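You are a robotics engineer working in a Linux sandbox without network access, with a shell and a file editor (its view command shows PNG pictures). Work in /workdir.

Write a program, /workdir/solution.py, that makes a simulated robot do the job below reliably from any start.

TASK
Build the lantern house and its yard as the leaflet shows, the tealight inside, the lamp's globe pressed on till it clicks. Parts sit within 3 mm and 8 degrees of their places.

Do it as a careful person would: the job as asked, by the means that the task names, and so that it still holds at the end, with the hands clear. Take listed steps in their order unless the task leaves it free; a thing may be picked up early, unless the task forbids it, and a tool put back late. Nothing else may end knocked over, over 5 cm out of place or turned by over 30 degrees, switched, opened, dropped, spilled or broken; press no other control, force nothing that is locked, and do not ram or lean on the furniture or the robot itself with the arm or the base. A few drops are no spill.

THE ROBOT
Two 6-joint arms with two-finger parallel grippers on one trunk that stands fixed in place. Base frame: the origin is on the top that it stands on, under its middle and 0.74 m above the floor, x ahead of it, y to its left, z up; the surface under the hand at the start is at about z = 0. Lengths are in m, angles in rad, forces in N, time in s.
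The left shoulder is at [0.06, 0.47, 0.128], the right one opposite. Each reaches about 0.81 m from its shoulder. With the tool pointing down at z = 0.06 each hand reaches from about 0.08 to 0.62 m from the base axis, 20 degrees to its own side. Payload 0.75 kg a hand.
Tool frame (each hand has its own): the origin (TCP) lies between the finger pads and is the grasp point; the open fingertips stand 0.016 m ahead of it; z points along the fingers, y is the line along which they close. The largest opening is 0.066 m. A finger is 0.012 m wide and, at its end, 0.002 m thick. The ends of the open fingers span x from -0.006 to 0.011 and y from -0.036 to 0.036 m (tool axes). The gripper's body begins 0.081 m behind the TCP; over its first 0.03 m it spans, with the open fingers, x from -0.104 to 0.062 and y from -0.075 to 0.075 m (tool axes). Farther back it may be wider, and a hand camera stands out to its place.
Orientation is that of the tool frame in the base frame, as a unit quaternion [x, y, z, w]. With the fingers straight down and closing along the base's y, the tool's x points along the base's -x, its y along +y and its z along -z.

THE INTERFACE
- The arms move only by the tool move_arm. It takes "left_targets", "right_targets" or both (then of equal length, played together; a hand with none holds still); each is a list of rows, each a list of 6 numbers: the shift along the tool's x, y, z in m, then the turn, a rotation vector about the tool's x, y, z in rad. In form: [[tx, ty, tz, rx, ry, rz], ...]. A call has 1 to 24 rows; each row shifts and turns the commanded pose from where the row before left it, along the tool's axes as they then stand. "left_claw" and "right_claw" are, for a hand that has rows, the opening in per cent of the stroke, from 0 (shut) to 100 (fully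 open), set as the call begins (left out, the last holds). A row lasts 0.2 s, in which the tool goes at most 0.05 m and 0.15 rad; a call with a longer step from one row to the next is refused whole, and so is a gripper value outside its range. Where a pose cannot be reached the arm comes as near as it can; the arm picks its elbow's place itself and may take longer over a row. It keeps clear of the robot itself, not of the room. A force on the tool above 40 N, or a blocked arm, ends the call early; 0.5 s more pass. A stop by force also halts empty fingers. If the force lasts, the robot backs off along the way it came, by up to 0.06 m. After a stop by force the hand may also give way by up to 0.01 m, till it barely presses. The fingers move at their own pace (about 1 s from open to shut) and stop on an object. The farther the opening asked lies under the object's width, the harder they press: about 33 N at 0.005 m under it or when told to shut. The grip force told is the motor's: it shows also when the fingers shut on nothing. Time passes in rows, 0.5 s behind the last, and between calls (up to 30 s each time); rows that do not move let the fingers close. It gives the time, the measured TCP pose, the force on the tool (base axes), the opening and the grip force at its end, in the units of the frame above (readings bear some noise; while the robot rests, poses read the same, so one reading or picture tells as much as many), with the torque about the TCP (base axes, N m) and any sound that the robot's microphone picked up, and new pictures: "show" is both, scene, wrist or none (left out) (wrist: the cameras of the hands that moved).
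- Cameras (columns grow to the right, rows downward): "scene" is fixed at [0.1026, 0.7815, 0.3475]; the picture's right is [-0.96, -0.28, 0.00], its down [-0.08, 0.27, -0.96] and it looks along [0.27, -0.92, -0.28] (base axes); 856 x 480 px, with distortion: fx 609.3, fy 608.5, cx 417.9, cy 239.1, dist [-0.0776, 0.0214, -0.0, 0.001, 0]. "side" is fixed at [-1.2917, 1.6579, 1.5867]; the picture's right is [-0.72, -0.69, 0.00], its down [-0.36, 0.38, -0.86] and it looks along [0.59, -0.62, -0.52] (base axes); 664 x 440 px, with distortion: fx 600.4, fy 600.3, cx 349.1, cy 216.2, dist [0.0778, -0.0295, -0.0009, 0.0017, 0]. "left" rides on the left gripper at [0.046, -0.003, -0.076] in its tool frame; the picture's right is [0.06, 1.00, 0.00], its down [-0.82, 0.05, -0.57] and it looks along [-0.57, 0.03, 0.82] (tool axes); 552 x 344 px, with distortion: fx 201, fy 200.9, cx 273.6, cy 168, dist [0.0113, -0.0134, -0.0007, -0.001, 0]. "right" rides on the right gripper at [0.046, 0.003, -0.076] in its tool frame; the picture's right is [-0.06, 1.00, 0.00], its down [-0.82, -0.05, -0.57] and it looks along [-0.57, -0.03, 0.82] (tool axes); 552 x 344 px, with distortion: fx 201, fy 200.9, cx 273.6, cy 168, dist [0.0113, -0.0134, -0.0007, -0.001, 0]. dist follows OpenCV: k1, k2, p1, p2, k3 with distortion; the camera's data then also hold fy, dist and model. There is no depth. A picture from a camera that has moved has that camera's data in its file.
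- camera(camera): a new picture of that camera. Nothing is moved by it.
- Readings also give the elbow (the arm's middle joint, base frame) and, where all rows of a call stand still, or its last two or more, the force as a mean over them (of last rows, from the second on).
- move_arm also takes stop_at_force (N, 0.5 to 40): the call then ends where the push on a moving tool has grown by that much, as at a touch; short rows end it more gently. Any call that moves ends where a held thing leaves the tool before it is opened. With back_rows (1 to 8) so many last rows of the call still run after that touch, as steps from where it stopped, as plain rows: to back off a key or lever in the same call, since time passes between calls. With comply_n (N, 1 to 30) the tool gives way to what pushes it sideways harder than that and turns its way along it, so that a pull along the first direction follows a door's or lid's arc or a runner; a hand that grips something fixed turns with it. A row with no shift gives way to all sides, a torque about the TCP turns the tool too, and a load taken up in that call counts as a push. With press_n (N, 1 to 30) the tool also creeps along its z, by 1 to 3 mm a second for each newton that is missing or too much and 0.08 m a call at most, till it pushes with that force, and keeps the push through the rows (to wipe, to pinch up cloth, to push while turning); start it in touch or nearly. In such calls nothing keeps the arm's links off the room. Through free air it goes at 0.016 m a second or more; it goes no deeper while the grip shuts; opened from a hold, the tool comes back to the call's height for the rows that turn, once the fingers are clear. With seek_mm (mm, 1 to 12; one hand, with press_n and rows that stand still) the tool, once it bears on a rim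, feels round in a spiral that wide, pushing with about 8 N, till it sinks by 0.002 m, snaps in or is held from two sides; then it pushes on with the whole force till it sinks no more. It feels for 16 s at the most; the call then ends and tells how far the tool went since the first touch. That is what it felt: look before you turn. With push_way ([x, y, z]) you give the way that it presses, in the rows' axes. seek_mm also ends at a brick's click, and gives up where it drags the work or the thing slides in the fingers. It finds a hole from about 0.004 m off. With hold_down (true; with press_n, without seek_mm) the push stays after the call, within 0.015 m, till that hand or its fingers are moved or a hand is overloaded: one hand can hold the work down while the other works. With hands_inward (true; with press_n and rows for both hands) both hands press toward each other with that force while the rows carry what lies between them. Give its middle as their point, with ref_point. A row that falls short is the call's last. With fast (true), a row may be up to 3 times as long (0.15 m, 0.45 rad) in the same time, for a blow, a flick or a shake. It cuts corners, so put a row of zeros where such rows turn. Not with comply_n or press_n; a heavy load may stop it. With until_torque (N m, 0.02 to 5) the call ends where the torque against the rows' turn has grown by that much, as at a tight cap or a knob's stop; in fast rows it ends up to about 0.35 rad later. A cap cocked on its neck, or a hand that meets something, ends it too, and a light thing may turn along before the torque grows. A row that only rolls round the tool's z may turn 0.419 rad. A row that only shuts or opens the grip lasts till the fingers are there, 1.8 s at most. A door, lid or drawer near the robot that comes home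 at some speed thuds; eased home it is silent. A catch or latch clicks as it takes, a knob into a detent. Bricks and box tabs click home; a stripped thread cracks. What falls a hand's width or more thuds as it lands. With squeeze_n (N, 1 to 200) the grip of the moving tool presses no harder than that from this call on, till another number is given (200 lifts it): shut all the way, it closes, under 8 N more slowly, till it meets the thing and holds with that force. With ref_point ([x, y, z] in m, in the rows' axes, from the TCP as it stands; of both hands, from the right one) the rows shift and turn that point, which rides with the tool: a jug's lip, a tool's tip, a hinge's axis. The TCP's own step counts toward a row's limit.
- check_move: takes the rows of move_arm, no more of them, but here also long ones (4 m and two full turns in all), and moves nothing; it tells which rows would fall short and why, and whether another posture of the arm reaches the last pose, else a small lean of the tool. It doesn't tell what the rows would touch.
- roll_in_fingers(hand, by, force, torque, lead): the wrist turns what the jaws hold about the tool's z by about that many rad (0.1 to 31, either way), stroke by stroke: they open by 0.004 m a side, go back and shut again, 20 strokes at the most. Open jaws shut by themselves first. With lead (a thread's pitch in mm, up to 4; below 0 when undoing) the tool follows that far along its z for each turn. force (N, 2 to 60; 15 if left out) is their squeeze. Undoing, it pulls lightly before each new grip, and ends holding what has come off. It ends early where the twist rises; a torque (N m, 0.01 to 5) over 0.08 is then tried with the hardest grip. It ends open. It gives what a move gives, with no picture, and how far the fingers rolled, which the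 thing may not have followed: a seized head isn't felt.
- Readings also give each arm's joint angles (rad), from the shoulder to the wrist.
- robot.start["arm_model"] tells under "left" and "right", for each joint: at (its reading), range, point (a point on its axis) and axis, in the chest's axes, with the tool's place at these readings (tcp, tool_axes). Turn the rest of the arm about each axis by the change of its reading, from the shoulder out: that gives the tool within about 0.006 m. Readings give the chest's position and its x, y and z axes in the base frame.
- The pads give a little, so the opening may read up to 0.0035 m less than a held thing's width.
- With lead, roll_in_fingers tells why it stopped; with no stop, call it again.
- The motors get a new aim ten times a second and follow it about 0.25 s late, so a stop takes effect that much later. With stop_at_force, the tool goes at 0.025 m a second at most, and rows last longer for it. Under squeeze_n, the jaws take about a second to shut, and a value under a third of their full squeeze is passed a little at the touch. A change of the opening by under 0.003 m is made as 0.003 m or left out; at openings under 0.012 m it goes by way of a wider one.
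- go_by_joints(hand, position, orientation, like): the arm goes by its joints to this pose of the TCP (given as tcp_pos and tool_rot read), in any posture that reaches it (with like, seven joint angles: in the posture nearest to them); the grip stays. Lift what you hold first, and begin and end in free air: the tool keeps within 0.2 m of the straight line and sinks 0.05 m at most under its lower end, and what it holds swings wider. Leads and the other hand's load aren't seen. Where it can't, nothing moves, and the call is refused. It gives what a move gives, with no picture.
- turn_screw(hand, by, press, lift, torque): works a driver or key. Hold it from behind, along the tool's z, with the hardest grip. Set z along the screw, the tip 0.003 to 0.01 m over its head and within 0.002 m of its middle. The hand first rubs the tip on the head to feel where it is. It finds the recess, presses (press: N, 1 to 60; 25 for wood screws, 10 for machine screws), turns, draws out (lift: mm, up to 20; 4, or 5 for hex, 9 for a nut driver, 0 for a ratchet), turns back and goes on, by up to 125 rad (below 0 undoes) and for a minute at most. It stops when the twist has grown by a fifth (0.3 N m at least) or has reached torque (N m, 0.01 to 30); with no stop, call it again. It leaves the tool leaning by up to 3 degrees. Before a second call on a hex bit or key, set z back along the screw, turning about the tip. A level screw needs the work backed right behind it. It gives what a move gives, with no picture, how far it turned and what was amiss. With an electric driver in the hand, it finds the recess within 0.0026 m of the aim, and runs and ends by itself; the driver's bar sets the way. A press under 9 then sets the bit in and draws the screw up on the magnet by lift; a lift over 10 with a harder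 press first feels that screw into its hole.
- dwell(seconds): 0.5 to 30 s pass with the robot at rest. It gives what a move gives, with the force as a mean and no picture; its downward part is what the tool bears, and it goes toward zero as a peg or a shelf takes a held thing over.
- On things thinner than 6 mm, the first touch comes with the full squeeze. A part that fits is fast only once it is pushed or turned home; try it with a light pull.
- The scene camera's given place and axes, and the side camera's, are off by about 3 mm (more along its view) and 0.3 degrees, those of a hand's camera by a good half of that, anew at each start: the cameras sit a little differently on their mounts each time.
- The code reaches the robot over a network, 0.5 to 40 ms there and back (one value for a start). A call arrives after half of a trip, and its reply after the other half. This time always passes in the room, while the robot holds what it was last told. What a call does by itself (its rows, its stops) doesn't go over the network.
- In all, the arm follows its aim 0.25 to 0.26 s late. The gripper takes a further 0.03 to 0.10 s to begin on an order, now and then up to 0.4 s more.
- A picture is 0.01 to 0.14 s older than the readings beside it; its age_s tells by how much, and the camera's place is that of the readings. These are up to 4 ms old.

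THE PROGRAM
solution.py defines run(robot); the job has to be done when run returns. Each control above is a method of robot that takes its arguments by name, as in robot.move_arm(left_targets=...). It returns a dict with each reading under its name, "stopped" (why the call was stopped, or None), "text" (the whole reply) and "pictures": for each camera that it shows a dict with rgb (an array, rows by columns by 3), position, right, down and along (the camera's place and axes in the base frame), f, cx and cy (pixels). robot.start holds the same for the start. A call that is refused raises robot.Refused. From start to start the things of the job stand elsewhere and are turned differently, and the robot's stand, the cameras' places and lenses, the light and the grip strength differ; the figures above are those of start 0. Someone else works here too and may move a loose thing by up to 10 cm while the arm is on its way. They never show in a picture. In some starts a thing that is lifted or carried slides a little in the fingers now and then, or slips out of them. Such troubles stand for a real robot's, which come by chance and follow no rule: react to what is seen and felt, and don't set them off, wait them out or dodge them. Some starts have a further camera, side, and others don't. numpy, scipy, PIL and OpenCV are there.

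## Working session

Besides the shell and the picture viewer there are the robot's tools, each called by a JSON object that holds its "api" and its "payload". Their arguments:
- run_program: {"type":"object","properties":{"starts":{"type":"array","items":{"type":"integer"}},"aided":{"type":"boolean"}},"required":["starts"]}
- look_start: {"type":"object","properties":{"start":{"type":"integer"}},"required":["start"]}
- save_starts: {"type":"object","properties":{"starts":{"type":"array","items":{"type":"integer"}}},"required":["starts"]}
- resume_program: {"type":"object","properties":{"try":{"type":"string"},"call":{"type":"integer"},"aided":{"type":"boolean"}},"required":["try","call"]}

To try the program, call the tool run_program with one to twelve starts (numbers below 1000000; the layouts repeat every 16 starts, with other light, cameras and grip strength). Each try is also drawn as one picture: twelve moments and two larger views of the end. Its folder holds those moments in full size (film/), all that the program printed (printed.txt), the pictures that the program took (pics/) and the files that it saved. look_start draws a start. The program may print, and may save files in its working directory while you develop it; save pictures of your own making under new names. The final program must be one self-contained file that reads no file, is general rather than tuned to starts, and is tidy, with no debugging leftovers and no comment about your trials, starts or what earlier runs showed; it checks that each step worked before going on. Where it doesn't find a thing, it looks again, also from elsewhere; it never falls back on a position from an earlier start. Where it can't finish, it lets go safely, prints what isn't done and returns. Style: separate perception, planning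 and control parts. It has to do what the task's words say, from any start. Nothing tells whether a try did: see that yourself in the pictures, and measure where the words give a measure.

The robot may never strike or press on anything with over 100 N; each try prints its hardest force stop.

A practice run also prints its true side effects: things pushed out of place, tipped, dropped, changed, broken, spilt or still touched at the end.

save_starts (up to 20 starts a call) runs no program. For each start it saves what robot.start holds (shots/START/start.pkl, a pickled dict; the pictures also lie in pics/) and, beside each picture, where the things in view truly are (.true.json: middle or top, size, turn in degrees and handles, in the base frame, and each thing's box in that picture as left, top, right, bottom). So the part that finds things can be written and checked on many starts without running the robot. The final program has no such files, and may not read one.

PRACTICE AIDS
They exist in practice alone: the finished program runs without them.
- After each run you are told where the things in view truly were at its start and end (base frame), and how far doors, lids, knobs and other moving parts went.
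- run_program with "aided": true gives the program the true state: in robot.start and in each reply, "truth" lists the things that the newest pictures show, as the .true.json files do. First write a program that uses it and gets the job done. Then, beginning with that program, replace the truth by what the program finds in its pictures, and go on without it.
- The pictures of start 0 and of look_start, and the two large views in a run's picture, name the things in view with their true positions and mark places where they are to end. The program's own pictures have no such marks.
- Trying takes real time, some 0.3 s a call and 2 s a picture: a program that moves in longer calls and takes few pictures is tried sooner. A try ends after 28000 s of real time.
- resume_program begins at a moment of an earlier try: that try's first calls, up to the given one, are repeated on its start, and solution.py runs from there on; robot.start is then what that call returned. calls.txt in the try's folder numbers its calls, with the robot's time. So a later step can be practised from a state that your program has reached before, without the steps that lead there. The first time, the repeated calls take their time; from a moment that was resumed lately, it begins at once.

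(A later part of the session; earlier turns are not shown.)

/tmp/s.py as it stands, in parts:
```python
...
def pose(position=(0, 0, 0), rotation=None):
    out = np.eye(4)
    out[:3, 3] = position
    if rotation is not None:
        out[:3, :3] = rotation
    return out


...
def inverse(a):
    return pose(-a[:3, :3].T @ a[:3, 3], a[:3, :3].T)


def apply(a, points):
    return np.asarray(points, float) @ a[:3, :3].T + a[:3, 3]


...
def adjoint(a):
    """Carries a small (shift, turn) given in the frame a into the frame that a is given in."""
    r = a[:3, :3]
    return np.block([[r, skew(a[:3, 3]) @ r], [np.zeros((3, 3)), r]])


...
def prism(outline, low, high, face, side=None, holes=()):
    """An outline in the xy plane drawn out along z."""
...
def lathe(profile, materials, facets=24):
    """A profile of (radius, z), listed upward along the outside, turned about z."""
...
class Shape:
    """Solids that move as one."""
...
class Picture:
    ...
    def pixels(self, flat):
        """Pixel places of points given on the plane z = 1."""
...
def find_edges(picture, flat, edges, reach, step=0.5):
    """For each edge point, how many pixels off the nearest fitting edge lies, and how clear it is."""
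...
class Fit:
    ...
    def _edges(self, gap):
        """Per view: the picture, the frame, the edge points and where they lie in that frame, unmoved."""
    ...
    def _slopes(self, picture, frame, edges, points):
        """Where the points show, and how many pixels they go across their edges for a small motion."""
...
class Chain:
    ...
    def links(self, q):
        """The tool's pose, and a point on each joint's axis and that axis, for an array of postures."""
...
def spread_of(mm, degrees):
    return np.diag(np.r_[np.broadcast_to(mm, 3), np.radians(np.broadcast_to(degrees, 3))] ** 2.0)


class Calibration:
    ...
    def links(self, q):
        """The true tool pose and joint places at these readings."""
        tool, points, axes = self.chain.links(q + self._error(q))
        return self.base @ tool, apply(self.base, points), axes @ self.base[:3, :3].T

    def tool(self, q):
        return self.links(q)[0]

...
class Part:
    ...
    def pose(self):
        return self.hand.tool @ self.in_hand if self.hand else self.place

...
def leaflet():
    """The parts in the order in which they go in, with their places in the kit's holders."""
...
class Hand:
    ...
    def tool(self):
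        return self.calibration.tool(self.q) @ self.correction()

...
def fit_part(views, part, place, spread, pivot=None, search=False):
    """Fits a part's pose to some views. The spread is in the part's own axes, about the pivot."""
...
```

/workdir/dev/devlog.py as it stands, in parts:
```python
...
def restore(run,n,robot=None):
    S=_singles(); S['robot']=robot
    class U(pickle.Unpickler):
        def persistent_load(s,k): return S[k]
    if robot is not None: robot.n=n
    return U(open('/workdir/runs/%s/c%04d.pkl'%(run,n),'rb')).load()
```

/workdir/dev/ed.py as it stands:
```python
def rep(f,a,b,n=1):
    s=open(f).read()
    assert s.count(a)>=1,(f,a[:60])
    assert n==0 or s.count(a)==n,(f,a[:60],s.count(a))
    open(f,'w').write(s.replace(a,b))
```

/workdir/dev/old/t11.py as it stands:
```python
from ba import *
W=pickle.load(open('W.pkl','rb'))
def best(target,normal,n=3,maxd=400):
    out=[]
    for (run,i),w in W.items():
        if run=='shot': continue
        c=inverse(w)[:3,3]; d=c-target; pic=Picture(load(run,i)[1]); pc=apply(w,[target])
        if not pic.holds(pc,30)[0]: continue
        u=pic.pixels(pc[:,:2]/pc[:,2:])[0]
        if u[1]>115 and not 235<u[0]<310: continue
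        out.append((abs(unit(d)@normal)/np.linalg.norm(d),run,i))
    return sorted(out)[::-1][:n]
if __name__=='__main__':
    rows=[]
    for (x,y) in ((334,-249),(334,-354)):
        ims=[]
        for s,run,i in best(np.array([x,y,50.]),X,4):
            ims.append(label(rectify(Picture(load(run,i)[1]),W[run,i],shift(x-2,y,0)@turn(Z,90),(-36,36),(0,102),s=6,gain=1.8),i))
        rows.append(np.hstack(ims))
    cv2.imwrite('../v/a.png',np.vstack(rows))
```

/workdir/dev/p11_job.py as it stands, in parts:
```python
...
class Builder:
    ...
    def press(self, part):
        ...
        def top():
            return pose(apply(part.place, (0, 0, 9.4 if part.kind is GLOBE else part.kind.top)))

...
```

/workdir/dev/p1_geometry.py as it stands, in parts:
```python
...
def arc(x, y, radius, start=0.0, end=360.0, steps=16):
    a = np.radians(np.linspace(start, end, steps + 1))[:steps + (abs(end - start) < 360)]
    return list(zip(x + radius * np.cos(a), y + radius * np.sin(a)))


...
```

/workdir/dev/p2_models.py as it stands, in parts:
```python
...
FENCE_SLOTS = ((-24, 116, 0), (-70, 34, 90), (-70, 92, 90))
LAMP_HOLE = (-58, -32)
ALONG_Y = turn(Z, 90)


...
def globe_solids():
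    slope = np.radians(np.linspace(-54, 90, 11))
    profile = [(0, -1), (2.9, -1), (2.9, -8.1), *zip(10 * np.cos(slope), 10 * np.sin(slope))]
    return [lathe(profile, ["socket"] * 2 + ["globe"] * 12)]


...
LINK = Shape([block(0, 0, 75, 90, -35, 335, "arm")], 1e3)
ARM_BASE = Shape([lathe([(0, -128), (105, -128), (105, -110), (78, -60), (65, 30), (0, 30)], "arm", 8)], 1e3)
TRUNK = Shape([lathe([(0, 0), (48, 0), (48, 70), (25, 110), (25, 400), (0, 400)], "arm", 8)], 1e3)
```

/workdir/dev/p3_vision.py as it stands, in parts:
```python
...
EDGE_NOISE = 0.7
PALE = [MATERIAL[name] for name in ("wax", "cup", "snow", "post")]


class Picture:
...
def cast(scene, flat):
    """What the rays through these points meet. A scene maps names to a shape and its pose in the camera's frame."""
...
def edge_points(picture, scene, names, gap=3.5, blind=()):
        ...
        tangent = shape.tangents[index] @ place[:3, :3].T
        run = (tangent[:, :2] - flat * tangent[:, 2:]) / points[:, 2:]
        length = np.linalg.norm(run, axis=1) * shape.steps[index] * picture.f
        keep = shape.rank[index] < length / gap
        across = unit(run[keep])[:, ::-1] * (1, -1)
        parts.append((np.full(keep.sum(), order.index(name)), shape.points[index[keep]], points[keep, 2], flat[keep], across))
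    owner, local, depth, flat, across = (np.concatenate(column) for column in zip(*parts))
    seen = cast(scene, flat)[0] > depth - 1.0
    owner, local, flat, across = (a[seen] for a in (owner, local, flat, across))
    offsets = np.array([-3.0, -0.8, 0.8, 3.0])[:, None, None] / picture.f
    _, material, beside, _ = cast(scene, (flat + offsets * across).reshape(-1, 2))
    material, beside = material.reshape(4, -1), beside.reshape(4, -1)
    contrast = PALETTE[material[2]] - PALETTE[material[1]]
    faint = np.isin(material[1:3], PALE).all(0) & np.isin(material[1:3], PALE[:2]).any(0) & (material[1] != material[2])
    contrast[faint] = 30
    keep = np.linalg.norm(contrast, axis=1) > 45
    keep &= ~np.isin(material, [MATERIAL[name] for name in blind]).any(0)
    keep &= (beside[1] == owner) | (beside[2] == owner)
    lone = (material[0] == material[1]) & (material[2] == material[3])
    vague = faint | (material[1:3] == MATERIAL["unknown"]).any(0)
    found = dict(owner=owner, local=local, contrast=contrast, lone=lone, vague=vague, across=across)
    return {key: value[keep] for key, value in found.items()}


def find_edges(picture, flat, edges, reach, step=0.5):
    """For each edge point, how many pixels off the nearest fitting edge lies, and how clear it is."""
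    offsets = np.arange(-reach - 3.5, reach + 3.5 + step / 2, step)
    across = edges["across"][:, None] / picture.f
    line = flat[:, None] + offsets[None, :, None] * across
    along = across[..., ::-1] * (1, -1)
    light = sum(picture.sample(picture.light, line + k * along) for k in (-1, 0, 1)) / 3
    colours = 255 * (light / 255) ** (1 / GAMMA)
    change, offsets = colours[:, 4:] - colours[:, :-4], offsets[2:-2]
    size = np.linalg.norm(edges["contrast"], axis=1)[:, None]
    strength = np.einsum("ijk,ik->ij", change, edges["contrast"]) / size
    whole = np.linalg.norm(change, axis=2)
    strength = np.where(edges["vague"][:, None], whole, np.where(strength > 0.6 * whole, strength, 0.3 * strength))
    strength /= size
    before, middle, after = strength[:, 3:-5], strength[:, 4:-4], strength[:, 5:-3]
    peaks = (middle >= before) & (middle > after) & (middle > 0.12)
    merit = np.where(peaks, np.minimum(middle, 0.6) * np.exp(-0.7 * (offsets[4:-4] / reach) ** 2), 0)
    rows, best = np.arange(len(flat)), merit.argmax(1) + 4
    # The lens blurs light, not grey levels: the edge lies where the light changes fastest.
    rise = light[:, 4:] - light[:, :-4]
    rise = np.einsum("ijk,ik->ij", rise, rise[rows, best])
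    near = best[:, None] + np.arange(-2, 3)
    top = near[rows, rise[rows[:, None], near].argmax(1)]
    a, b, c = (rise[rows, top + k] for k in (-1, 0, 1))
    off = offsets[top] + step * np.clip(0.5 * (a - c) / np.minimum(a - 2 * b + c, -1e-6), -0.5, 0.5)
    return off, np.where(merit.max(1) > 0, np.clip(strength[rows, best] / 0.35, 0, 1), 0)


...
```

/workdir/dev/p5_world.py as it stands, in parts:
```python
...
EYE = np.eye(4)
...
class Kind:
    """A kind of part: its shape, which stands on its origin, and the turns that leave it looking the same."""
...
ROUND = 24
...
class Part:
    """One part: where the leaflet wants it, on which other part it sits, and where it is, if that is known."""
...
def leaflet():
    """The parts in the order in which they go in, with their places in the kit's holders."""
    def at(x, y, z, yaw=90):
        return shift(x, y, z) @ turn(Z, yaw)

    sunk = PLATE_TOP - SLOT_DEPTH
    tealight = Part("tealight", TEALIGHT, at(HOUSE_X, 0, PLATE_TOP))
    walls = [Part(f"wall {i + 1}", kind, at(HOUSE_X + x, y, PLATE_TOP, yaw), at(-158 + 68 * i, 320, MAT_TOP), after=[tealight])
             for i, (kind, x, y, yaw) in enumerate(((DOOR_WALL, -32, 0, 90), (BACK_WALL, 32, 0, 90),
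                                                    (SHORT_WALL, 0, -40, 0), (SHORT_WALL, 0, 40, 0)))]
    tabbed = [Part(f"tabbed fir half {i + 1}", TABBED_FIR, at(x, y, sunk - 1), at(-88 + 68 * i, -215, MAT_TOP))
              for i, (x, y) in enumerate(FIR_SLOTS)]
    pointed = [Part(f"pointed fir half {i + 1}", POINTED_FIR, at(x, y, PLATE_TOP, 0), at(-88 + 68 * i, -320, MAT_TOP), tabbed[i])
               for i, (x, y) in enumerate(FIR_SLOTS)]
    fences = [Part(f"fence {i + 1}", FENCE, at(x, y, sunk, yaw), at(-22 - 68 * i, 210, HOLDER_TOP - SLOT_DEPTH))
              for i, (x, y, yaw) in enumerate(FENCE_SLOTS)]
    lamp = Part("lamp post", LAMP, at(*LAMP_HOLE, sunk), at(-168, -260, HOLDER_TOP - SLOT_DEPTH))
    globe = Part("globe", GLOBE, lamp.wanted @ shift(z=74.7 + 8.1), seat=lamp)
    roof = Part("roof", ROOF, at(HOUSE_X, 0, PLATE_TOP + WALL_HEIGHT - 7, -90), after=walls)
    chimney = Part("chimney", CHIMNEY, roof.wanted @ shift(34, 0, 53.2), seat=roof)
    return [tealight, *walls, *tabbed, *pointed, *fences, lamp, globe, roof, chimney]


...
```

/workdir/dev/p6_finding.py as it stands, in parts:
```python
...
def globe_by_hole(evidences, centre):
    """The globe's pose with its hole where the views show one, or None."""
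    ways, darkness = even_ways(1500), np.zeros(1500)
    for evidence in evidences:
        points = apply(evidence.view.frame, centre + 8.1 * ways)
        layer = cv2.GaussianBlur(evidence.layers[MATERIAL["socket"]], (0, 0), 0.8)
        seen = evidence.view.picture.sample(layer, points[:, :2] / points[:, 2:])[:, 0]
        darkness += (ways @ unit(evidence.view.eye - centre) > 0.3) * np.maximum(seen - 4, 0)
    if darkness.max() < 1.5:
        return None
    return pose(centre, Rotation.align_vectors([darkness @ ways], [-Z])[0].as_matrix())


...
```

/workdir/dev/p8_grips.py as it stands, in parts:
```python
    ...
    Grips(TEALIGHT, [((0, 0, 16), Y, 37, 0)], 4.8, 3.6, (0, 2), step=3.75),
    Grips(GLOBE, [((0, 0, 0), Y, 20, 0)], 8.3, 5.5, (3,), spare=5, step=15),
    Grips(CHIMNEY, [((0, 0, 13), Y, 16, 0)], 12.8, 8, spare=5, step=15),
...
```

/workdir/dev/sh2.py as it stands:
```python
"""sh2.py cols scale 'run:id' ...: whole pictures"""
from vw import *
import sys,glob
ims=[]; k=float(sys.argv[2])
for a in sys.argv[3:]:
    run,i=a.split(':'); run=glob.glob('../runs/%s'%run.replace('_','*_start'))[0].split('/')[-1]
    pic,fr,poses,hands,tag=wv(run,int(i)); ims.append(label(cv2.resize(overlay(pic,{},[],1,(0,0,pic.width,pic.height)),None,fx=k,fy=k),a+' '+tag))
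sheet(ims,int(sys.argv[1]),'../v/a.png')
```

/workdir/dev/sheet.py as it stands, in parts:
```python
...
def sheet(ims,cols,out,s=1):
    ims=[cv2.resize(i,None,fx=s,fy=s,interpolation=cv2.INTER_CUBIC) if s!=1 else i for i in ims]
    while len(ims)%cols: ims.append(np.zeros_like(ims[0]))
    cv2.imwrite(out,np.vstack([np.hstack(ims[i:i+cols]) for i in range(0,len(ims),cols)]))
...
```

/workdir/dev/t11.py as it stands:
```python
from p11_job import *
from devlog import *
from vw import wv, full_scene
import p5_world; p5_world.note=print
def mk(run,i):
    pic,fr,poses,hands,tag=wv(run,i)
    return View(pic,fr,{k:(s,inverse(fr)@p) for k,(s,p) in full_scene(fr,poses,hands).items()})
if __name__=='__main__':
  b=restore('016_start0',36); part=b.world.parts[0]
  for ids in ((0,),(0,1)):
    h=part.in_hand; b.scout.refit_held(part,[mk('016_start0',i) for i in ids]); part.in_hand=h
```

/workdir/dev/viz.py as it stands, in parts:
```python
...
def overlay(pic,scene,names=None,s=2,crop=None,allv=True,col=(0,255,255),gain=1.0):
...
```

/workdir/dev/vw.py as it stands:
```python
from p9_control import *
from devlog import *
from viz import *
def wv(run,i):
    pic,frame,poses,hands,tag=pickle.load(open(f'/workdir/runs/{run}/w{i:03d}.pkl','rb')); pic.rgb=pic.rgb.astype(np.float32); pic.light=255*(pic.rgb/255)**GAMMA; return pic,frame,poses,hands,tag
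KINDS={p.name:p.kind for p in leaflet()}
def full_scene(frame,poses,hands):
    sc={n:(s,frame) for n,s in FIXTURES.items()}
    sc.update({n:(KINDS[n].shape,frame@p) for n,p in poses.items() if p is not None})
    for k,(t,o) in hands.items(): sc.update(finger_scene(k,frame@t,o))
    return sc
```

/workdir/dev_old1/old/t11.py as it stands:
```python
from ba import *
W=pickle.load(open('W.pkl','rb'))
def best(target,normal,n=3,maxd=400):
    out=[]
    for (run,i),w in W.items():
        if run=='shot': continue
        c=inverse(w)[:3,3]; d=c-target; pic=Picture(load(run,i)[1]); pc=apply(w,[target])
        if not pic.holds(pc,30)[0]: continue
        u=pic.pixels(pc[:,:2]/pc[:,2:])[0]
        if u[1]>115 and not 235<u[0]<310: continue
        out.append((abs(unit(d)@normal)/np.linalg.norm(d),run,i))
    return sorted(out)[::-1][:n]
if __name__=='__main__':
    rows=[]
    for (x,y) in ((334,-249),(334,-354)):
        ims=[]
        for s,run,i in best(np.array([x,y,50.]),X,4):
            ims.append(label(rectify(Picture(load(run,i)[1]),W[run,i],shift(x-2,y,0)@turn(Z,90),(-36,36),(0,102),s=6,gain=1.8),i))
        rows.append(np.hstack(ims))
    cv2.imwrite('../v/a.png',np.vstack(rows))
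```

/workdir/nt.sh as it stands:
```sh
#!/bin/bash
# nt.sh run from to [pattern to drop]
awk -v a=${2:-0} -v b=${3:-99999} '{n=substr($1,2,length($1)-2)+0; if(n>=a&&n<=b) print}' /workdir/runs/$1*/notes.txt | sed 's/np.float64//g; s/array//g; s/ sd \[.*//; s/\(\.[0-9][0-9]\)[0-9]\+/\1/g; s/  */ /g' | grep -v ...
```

View /workdir/v/a.png

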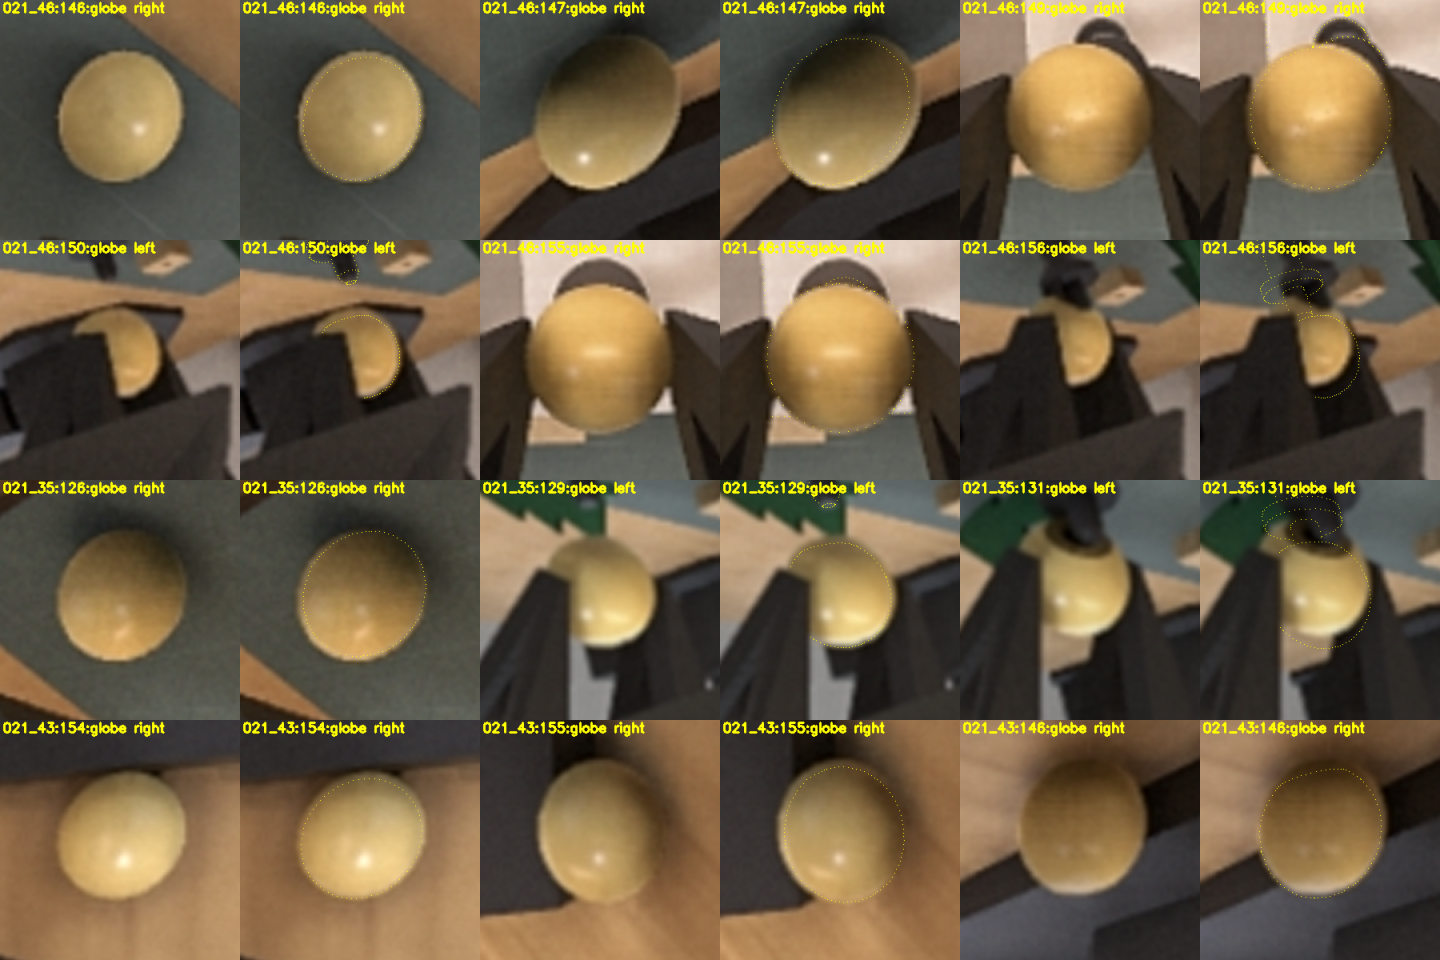

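```bash
cd /workdir/dev; cat > t14.py <<'EOF'
from t11 import *
from viz import *
def held_fit(run,ids,name,side,show=True):
    views=[mk(run,i) for i in ids]; pic,fr,poses,hands,tag=wv(run,ids[-1])
    part=next(p for p in leaflet() if p.name==name); P=poses[name]; tool=inverse(P)@hands[side][0]
    axes=adjoint(pose(rotation=tool[:3,:3]))
    fit=fit_part(views,part,P,axes@spread_of((3,0.8,3),(2,6,2))@axes.T,apply(tool,PINCH),True)
    return fit,views
def draw(fit,H=36):
    ims=[]
    for (picture,frame,edges,points) in fit._edges(fit.gap):
        flat,slope=fit._slopes(picture,frame,edges,points); off,clear=find_edges(picture,flat,edges,2)
        u=picture.pixels(flat); c=apply(frame,np.zeros(3)); c=picture.pixels(c[:2]/c[2]); k=150/H
        im=cv2.resize(overlay(picture,{},[],k,(c[0]-H,c[1]-H,c[0]+H,c[1]+H)),(300,300))
        o=np.floor(c-H)
        for p,a,f,cl in zip(u,edges['across'],off,clear):
            cv2.circle(im,tuple(((p-o+.5)*k).astype(int)),1,(0,255,255),-1)
            if cl>0: cv2.circle(im,tuple(((p+a*f-o+.5)*k).astype(int)),1,(0,0,255),-1)
        ims.append(im)
    return ims
if __name__=='__main__':
    ims=[]
    for run,ids in (('021_start46',(149,150)),('021_start35',(128,129))):
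        fit,views=held_fit(run,ids,'globe','right'); ims+=draw(fit); fit.motion=EYE; ims+=draw(fit)
    sheet(ims,4,'../v/a.png')
EOF
python t14.py; grep -n "def overlay" -A22 viz.py
```

```text
fit globe m 0.7592592592592593 n 41 [-0.32, 0.77, -1.32, 0.16, -1.18, 0.05] sd [0.1, 0.15, 0.27, 2.11, 3.45, 1.89]
fit globe m 0.7457627118644068 n 44 [-1.63, 0.91, 3.21, -0.62, -0.07, 0.07] sd [0.11, 0.08, 0.33, 5.43, 1.97, 1.83]
3:def overlay(pic,scene,names=None,s=2,crop=None,allv=True,col=(0,255,255),gain=1.0):
4-    im=np.clip(255*(pic.rgb[...,::-1]/255)**(1/gain),0,255).astype(np.uint8)
5-    if crop is None: crop=(0,0,pic.width,pic.height)
6-    x0,y0,x1,y1=crop
7-    M=np.array([[s,0,-x0*s],[0,s,-y0*s]],float)
8-    im=cv2.warpAffine(im,M,(round((x1-x0)*s),round((y1-y0)*s)),flags=cv2.INTER_CUBIC)
9-    for n in (names if names is not None else scene):
10-        sh,pl=scene[n]
11-        sight=inverse(pl)[:3,3]-sh.points
12-        a=np.einsum("ij,ij->i",sight,sh.normal_a)>0; b=np.einsum("ij,ij->i",sight,sh.normal_b)>0
13-        bend=np.einsum("ij,ij->i",sh.normal_a,sh.normal_b)
14-        pts=apply(pl,sh.points[(a!=b)|(a&b&((bend<0.85)|(bend>0.9999)))]); pts=pts[pic.holds(pts,0)]
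15-        if not len(pts): continue
16-        fl=pts[:,:2]/pts[:,2:]
17-        fl=fl[cast(scene,fl)[0]>pts[:,2]-1]
18-        for u in (pic.pixels(fl)-(x0,y0))*s:
19-            cv2.circle(im,(int(round(u[0])),int(round(u[1]))),1 if s>=5 else 0,col,-1)
20-    return im
21-def label(im,t):
22-    cv2.putText(im,str(t),(3,15),0,0.55,(0,255,255),2); return im
23-def rectify(pic,W,frame,ur,vr,s=8,gain=1.0,grid=10):
24-    """frame: pose whose x is u (right), z is v (up)"""
25-    us=np.arange(ur[0],ur[1],1/s); vs=np.arange(vr[1],vr[0],-1/s)
```

View /workdir/v/a.png

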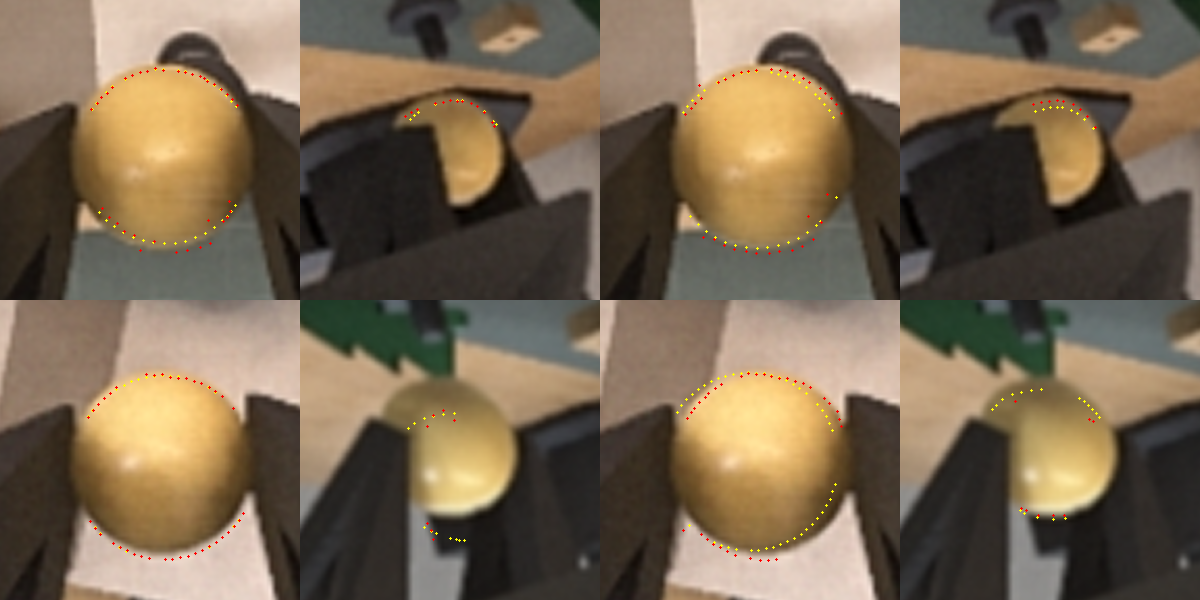

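```bash
cd /workdir/dev; python - <<'EOF'
from ed import rep
f='p3_vision.py'
rep(f,'''    owner, local, flat, across = (a[seen] for a in (owner, local, flat, across))
    offsets = np.array([-3.0, -0.8, 0.8, 3.0])[:, None, None] / picture.f
    _, material, beside, _ = cast(scene, (flat + offsets * across).reshape(-1, 2))
    material, beside = material.reshape(4, -1), beside.reshape(4, -1)
''','''    owner, local, depth, flat, across = (a[seen] for a in (owner, local, depth, flat, across))
    offsets = np.array([-3.0, -0.8, 0.8, 3.0])[:, None, None] / picture.f
    far, material, beside = (a.reshape(4, -1) for a in cast(scene, (flat + offsets * across).reshape(-1, 2))[:3])
    robot = np.isin(material, [MATERIAL[name] for name in blind])
''')
rep(f,'''    keep &= ~np.isin(material, [MATERIAL[name] for name in blind]).any(0)
''','''    keep &= ~(robot & (far < depth + 4)).any(0)
''')
rep(f,'''    vague = faint | (material[1:3] == MATERIAL["unknown"]).any(0)
''','''    vague = faint | (robot | np.isin(material, FICKLE))[1:3].any(0)
''')
rep(f,'''PALE = [MATERIAL[name] for name in ("wax", "cup", "snow", "post")]
''','''PALE = [MATERIAL[name] for name in ("wax", "cup", "snow", "post")]
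FICKLE = [MATERIAL[name] for name in ("unknown", "globe")]
''')
rep(f,'''    strength = np.where(edges["vague"][:, None], whole, np.where(strength > 0.6 * whole, strength, 0.3 * strength))
''','''    strength = np.where(edges["vague"][:, None], whole, np.where(strength > 0.6 * whole, strength, 0.3 * whole))
''')
EOF
cat > t15.py <<'EOF'
from t14 import *
import p5_world; p5_world.note=lambda *a:None
import vw
def globe(r,flat):
    slope=np.linspace(-np.arcsin(flat/r),np.pi/2,11)
    return Kind([lathe([(0,-1),(2.9,-1),(2.9,-flat),*zip(r*np.cos(slope),r*np.sin(slope))],["socket"]*2+["globe"]*12)],ROUND)
for run,ids in (('021_start46',(146,147)),('021_start35',(125,126)),('021_start43',(154,155)),('021_start43',(148,149)),('021_start46',(149,150)),('021_start46',(153,154)),('021_start35',(128,129)),('021_start35',(132,133))):
    views=[mk(run,i) for i in ids]; P=wv(run,ids[-1])[2]['globe']; out=[]
    for r in (10,10.25,10.5,10.75,11):
        part=Part('globe',globe(r,r*.85),EYE); f=fit_part(views,part,P,spread_of(2,1),np.zeros(3),True)
        out.append('%.2f:%d/%d z%.1f'%(r,f.count,f.expected,f.pose[2,3]))
    print(run,ids,*out)
EOF
python t15.py; ../nt.sh 021_start42 586 630 | grep view | cut -c1-30 | tr '\n' ' '
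```

```text
021_start46 (146, 147) 10.00:76/123 z18.3 10.25:105/126 z17.9 10.50:123/130 z17.6 10.75:94/120 z17.3 11.00:67/127 z16.9
021_start35 (125, 126) 10.00:63/113 z18.1 10.25:105/118 z17.7 10.50:113/120 z17.3 10.75:99/117 z16.9 11.00:65/114 z16.9
021_start43 (154, 155) 10.00:76/115 z9.2 10.25:105/119 z8.8 10.50:109/118 z8.4 10.75:90/119 z8.1 11.00:66/117 z8.1
021_start43 (148, 149) 10.00:83/109 z8.9 10.25:98/113 z8.6 10.50:101/108 z8.2 10.75:88/107 z7.9 11.00:72/109 z7.4
021_start46 (149, 150) 10.00:48/66 z114.5 10.25:54/64 z114.6 10.50:67/67 z114.7 10.75:63/68 z113.9 11.00:47/66 z113.9
021_start46 (153, 154) 10.00:47/66 z114.1 10.25:53/70 z112.6 10.50:63/67 z109.9 10.75:56/68 z109.7 11.00:42/67 z109.6
021_start35 (128, 129) 10.00:47/74 z114.6 10.25:64/74 z114.4 10.50:64/68 z114.2 10.75:58/76 z113.9 11.00:36/76 z115.2
021_start35 (132, 133) 10.00:51/72 z105.8 10.25:59/64 z101.8 10.50:61/66 z101.3 10.75:56/69 z101.1 11.00:43/74 z101.1
[588] view 157 right m 0.93 n  [590] view 158 right m 0.97 n  [593] view 159 right m 0.99 n  [602] view 160 right m 0.79 n  [604] view 161 left m 0.66 n 2 [610] view 162 right m 0.75 n  [611] view 163 left m 0.67 n 2 [614] view 164 right m 0.83 n  [615] view 165 left m 0.68 n 3 [618] view 166 right m 0.79 n  [626] view 167 right m 0.81 n  [629] view 168 right m 0.69 n  
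```

```bash
cd /workdir/dev; python - <<'EOF'
from ed import rep
rep('p2_models.py','''    slope = np.radians(np.linspace(-54, 90, 11))
    profile = [(0, -1), (2.9, -1), (2.9, -8.1), *zip(10 * np.cos(slope), 10 * np.sin(slope))]
''','''    slope = np.linspace(-np.arcsin(GLOBE_FLAT / GLOBE_RADIUS), np.pi / 2, 11)
    profile = [(0, -1), (2.9, -1), (2.9, -GLOBE_FLAT), *zip(GLOBE_RADIUS * np.cos(slope), GLOBE_RADIUS * np.sin(slope))]
''')
rep('p2_models.py','''LAMP_HOLE = (-58, -32)
''','''LAMP_HOLE = (-58, -32)
GLOBE_RADIUS, GLOBE_FLAT = 10.5, 8.4
''')
rep('p5_world.py','74.7 + 8.1','74.7 + GLOBE_FLAT')
rep('p6_finding.py','centre + 8.1 * ways','centre + GLOBE_FLAT * ways')
rep('p8_grips.py','[((0, 0, 0), Y, 20, 0)]','[((0, 0, 0), Y, 21, 0)]')
rep('p11_job.py','(0, 0, 9.4 if','(0, 0, 9.9 if')
EOF
python sh2.py 2 1 021_43:150 021_43:154 021_43:155 021_43:147
```

```text
(no output)
```

View /workdir/v/a.png

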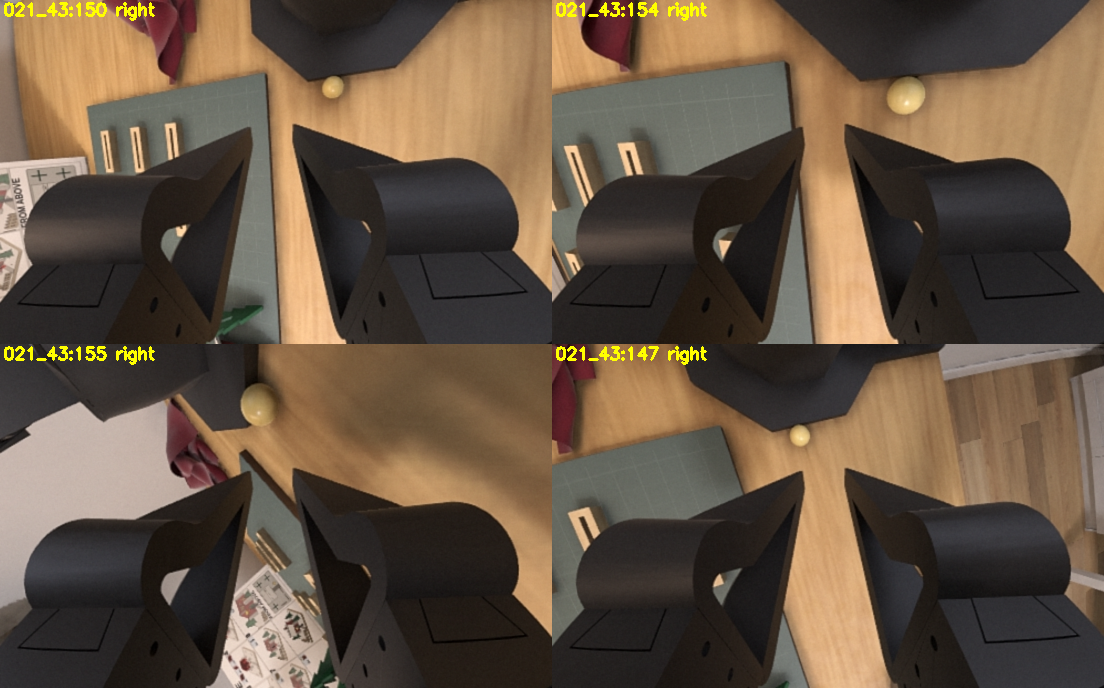

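```bash
cd /workdir/dev; cat > t16.py <<'EOF'
from t11 import *
from viz import *
b=restore('021_start43',568); h=b.world.hands['right']
base=b.world.trunk@pose(h.chain.shoulder); print(base[:3,3], h.calibration.links(h.q)[1][0])
def model(ap,top):
    return Shape([prism(arc(0,0,ap/np.cos(np.pi/8),22.5,382.5,8),-128,-128+top,'arm')],3)
ims=[]
for i in (150,154,155,147):
    pic,fr,poses,hands,tag=wv('021_start43',i)
    sc={'b':(model(102,19),fr@base),'old':(ARM_BASE,fr@base)}
    ims.append(overlay(pic,{'b':sc['b']},None,1.3,(0,0,552,200)))
sheet(ims,2,'../v/a.png')
EOF
python t16.py
```

```text
[-311.5  -482.05  128.  ] [-307.54 -486.44  126.99]
```

View /workdir/v/a.png

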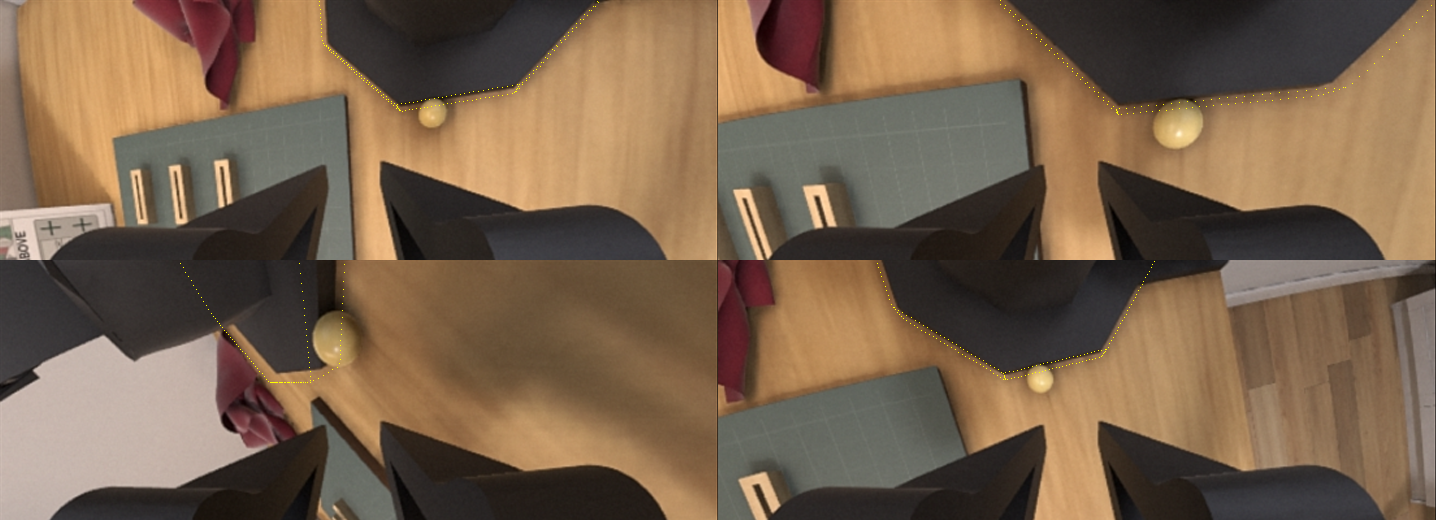

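```bash
cd /workdir/dev; python - <<'EOF'
from ed import rep
rep('p2_models.py','''ARM_BASE = Shape([lathe([(0, -128), (105, -128), (105, -110), (78, -60), (65, 30), (0, 30)], "arm", 8)], 1e3)''',
'''ARM_BASE = Shape([prism(arc(0, 0, 107, 22.5, 382.5, 8), -128, -108, "arm"),
                  lathe([(0, -108), (66, -108), (66, 30), (0, 30)], "arm", 12)], 1e3)''')
EOF
cd ..; ./nt.sh 021_start38 571 668 'lower' | grep -vE "miss" | cut -c1-130 | head -42; ./nt.sh 021_start38 632 641 | cut -c1-100; echo; ./nt.sh 021_start46 827 845 | cut -c1-130
```

```text
[571] view 146 right m 0.87 n 240 [0.11, -0.11, 67.0, 0.0, 0.0, 0.02]
[571] find globe None
[571] TROUBLE the globe was not found
[571] ===== trouble 1446s
[571] ===== roof 1446s
[573] view 147 right m 0.79 n 269 [0.16, -0.23, 105.0, 0.0, 0.0, -0.11]
[576] view 148 right m 0.92 n 157 [-0.02, -0.04, 70.0, 0.0, 0.0, -0.0]
[576] fit roof m 0.62 n 246 [-1.58, -1.1, 0.5, 2.4, 0.69, -5.17]
[576] fit roof m 0.67 n 261 [3.72, 1.48, -0.73, -1.93, -1.73, -5.71]
[576] find roof ((1.42), 0.61, 246, ([-236.49, 15.46, 41.03]), ([-0.16, 0. , 0.99]))
[576] plan roof right 1.63 direct 1.63 [ 0. 0. 47.] [-0.38 0. -0.92]
[579] view 149 right m 0.91 n 438 [-0.04, -0.08, 149.0, 0.0, 0.0, -0.05]
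[579] fit roof m 1.00 n 230 [0.52, -0.38, -1.04, -0.41, 1.53, -1.49]
[587] closed roof 13.10 13
[591] view 150 right m 0.98 n 124 [0.12, -0.02, 48.0, 0.0, 0.0, -0.02]
[593] view 151 left m 0.86 n 244 [0.04, 0.01, 196.0, 0.0, 0.0, 0.0]
[593] fit roof m 0.85 n 299 [0.15, -0.18, -3.98, 0.45, 2.16, -0.12]
[603] view 152 right m 0.98 n 152 [0.09, -0.05, 59.0, 0.0, 0.0, -0.09]
[604] view 153 left m 0.84 n 250 [0.05, 0.03, 201.0, 0.0, 0.0, 0.0]
[604] fit roof m 0.87 n 311 [-0.12, -0.15, -2.79, -0.0, 3.62, 0.11]
[604] set roof 0 [-1.89, -0.14, 3.51, -0.35, 3.45, 0.05]
[606] view 154 right m 0.97 n 160 [0.15, -0.04, 60.0, 0.0, 0.0, -0.05]
[607] view 155 left m 0.80 n 252 [0.04, 0.04, 204.0, 0.0, 0.0, 0.0]
[607] fit roof m 0.81 n 313 [-0.05, 0.03, 0.27, -0.07, 0.36, 0.03]
[618] view 156 right m 0.95 n 161 [0.11, -0.06, 67.0, 0.0, 0.0, -0.08]
[619] view 157 left m 0.87 n 248 [0.05, 0.03, 196.0, 0.0, 0.0, 0.01]
[619] fit roof m 0.84 n 300 [0.18, 0.1, -0.47, 0.2, 0.33, 0.01]
[619] set roof 0 [0.47, -0.69, 0.45, -0.06, 0.18, 0.0]
[622] view 158 right m 0.93 n 214 [0.15, -0.03, 64.0, 0.0, 0.0, -0.04]
[623] view 159 left m 0.87 n 244 [0.05, 0.03, 194.0, 0.0, 0.0, 0.0]
[623] fit roof m 0.85 n 338 [0.44, -0.7, 0.5, -0.11, 0.25, -0.04]
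[623] RESULT roof [0.81 0.5 0.28]
[623] ===== chimney 1589s
[626] view 160 right m 0.77 n 217 [0.12, -0.07, 114.0, 0.0, 0.0, -0.09]
[628] view 161 right m 0.86 n 242 [-0.0, 0.11, 126.0, 0.0, 0.0, 0.03]
[628] fit chimney m 0.98 n 178 [-0.26, -0.59, -0.01, -2.37, 0.95, 1.01]
[628] fit chimney m 0.98 n 176 [0.1, 0.18, 0.15, -0.01, 0.11, -0.07]
[628] find chimney ((2.14), 0.98, 176, ([-111.51, -78.22, 22.4 ]), ([ 0., -0., 1.]))
[628] plan chimney right 1.85 direct 1.85 [-0. 0. 13.] [ 0.13 0.22 -0.97]
[630] view 162 right m 0.74 n 212 [-0.01, 0.02, 145.0, 0.0, 0.0, 0.02]
[630] fit chimney m 1.00 n 84 [0.05, -0.16, 0.41, -0.6, 0.01, -0.02]
[630] fit chimney m 1.00 n 86 [0.02, 0.08, 0.09, -0.01, -0.0, -0.01]
[632] miss [-0.09 5.51 0.39]
[633] miss [-0.26 -0.93 -2.9 ]
[634] miss [0.11 2.07 4.29]
[635] miss [2.46 3.82 2.76]
[636] miss [2.84 1.86 0.06]
[637] miss [-5.16 -0.16 -0.58]
[638] miss [-0.92 -1.05 -0.48]
[639] miss [-0.39 -0.58 -0.69]
[640] closed chimney 0.00 16
[641] TROUBLE the fingers missed the chimney
[641] ===== trouble 1620s

[827] view 193 right m 0.82 n 239 [0.02, -0.02, 198.0, 0.0, 0.0, -0.02]
[827] fit globe m 0.70 n 63 [0.08, -0.36, -0.3, -1.04, 0.83, -0.33]
[827] find globe ((2.45), 0.7, 63, ([-21.77, -54.61, 35.08]), ([ 0.31, 0.9 , -0.32]))
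[827] plan globe left inf direct inf [0. 0. 0.] [ 0. 0. -1.]
[827] TROUBLE no grip on the globe is in reach
[827] ===== trouble 2421s
[827] ===== roof 2421s
[830] view 194 left m 0.78 n 179 [-0.07, -0.08, 45.0, 0.0, 0.0, -0.16]
[832] view 195 left m 0.75 n 240 [0.05, 0.04, 107.0, 0.0, 0.0, 0.0]
[832] fit roof m 0.83 n 456 [-0.8, 1.59, -1.53, -0.99, 2.53, 0.12]
[832] fit roof m 0.82 n 450 [-0.01, 0.04, 0.54, -0.39, -0.46, 0.09]
[832] fit roof m 0.71 n 399 [0.73, -1.6, -1.56, 1.02, -2.69, 0.12]
[832] fit roof m 0.71 n 401 [-0.01, -0.04, 0.52, 0.42, 0.35, 0.07]
[832] find roof ((3.43), 0.81, 450, ([-283.84, 171.83, 33.56]), ([-0.01, 0.01, 1. ]))
[832] plan roof right 2.80 direct 2.80 [ 0. 0. 47.] [-0.13 0. -0.99]
[835] view 196 right m 0.60 n 36 [0.01, -0.07, -0.08, 0.01, -0.0, 0.01]
[835] fit roof m 1.00 n 245 [0.06, 0.01, -0.15, -0.32, -0.43, -0.24]
[835] fit roof m 0.97 n 238 [-0.02, -0.09, 0.2, -0.53, -0.58, 0.02]
[837] miss [ 0.94 4.05 -8.79]
[838] miss [ 0.29 0.48 -0.81]
[839] miss [ 0.84 0.69 -0.5 ]
[840] miss [1.2 0.9 0.88]
[841] miss [-1.28 -1.81 -3.01]
[842] miss [ 0.02 0.59 -0.8 ]
[843] closed roof 12.90 13
[844] stopped in row 4 (right hand): the held thing left the tool; the commanded pose is now the measured one
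[844] TROUBLE the right arm was stopped: stopped in row 4 (right hand): the held thing left the tool; the commanded pose is now th
[844] ===== trouble 2479s
[844] TROUBLE out of the right arm's reach
[844] ===== trouble 2479s
[844] TROUBLE out of the right arm's reach
[844] ===== trouble 2479s
[844] TROUBLE out of the right arm's reach
[844] ===== trouble 2479s
[844] TROUBLE out of the right arm's reach
[844] ===== trouble 2479s
[844] TROUBLE out of the right arm's reach
[844] ===== trouble 2479s
[844] ===== chimney 2479s
```

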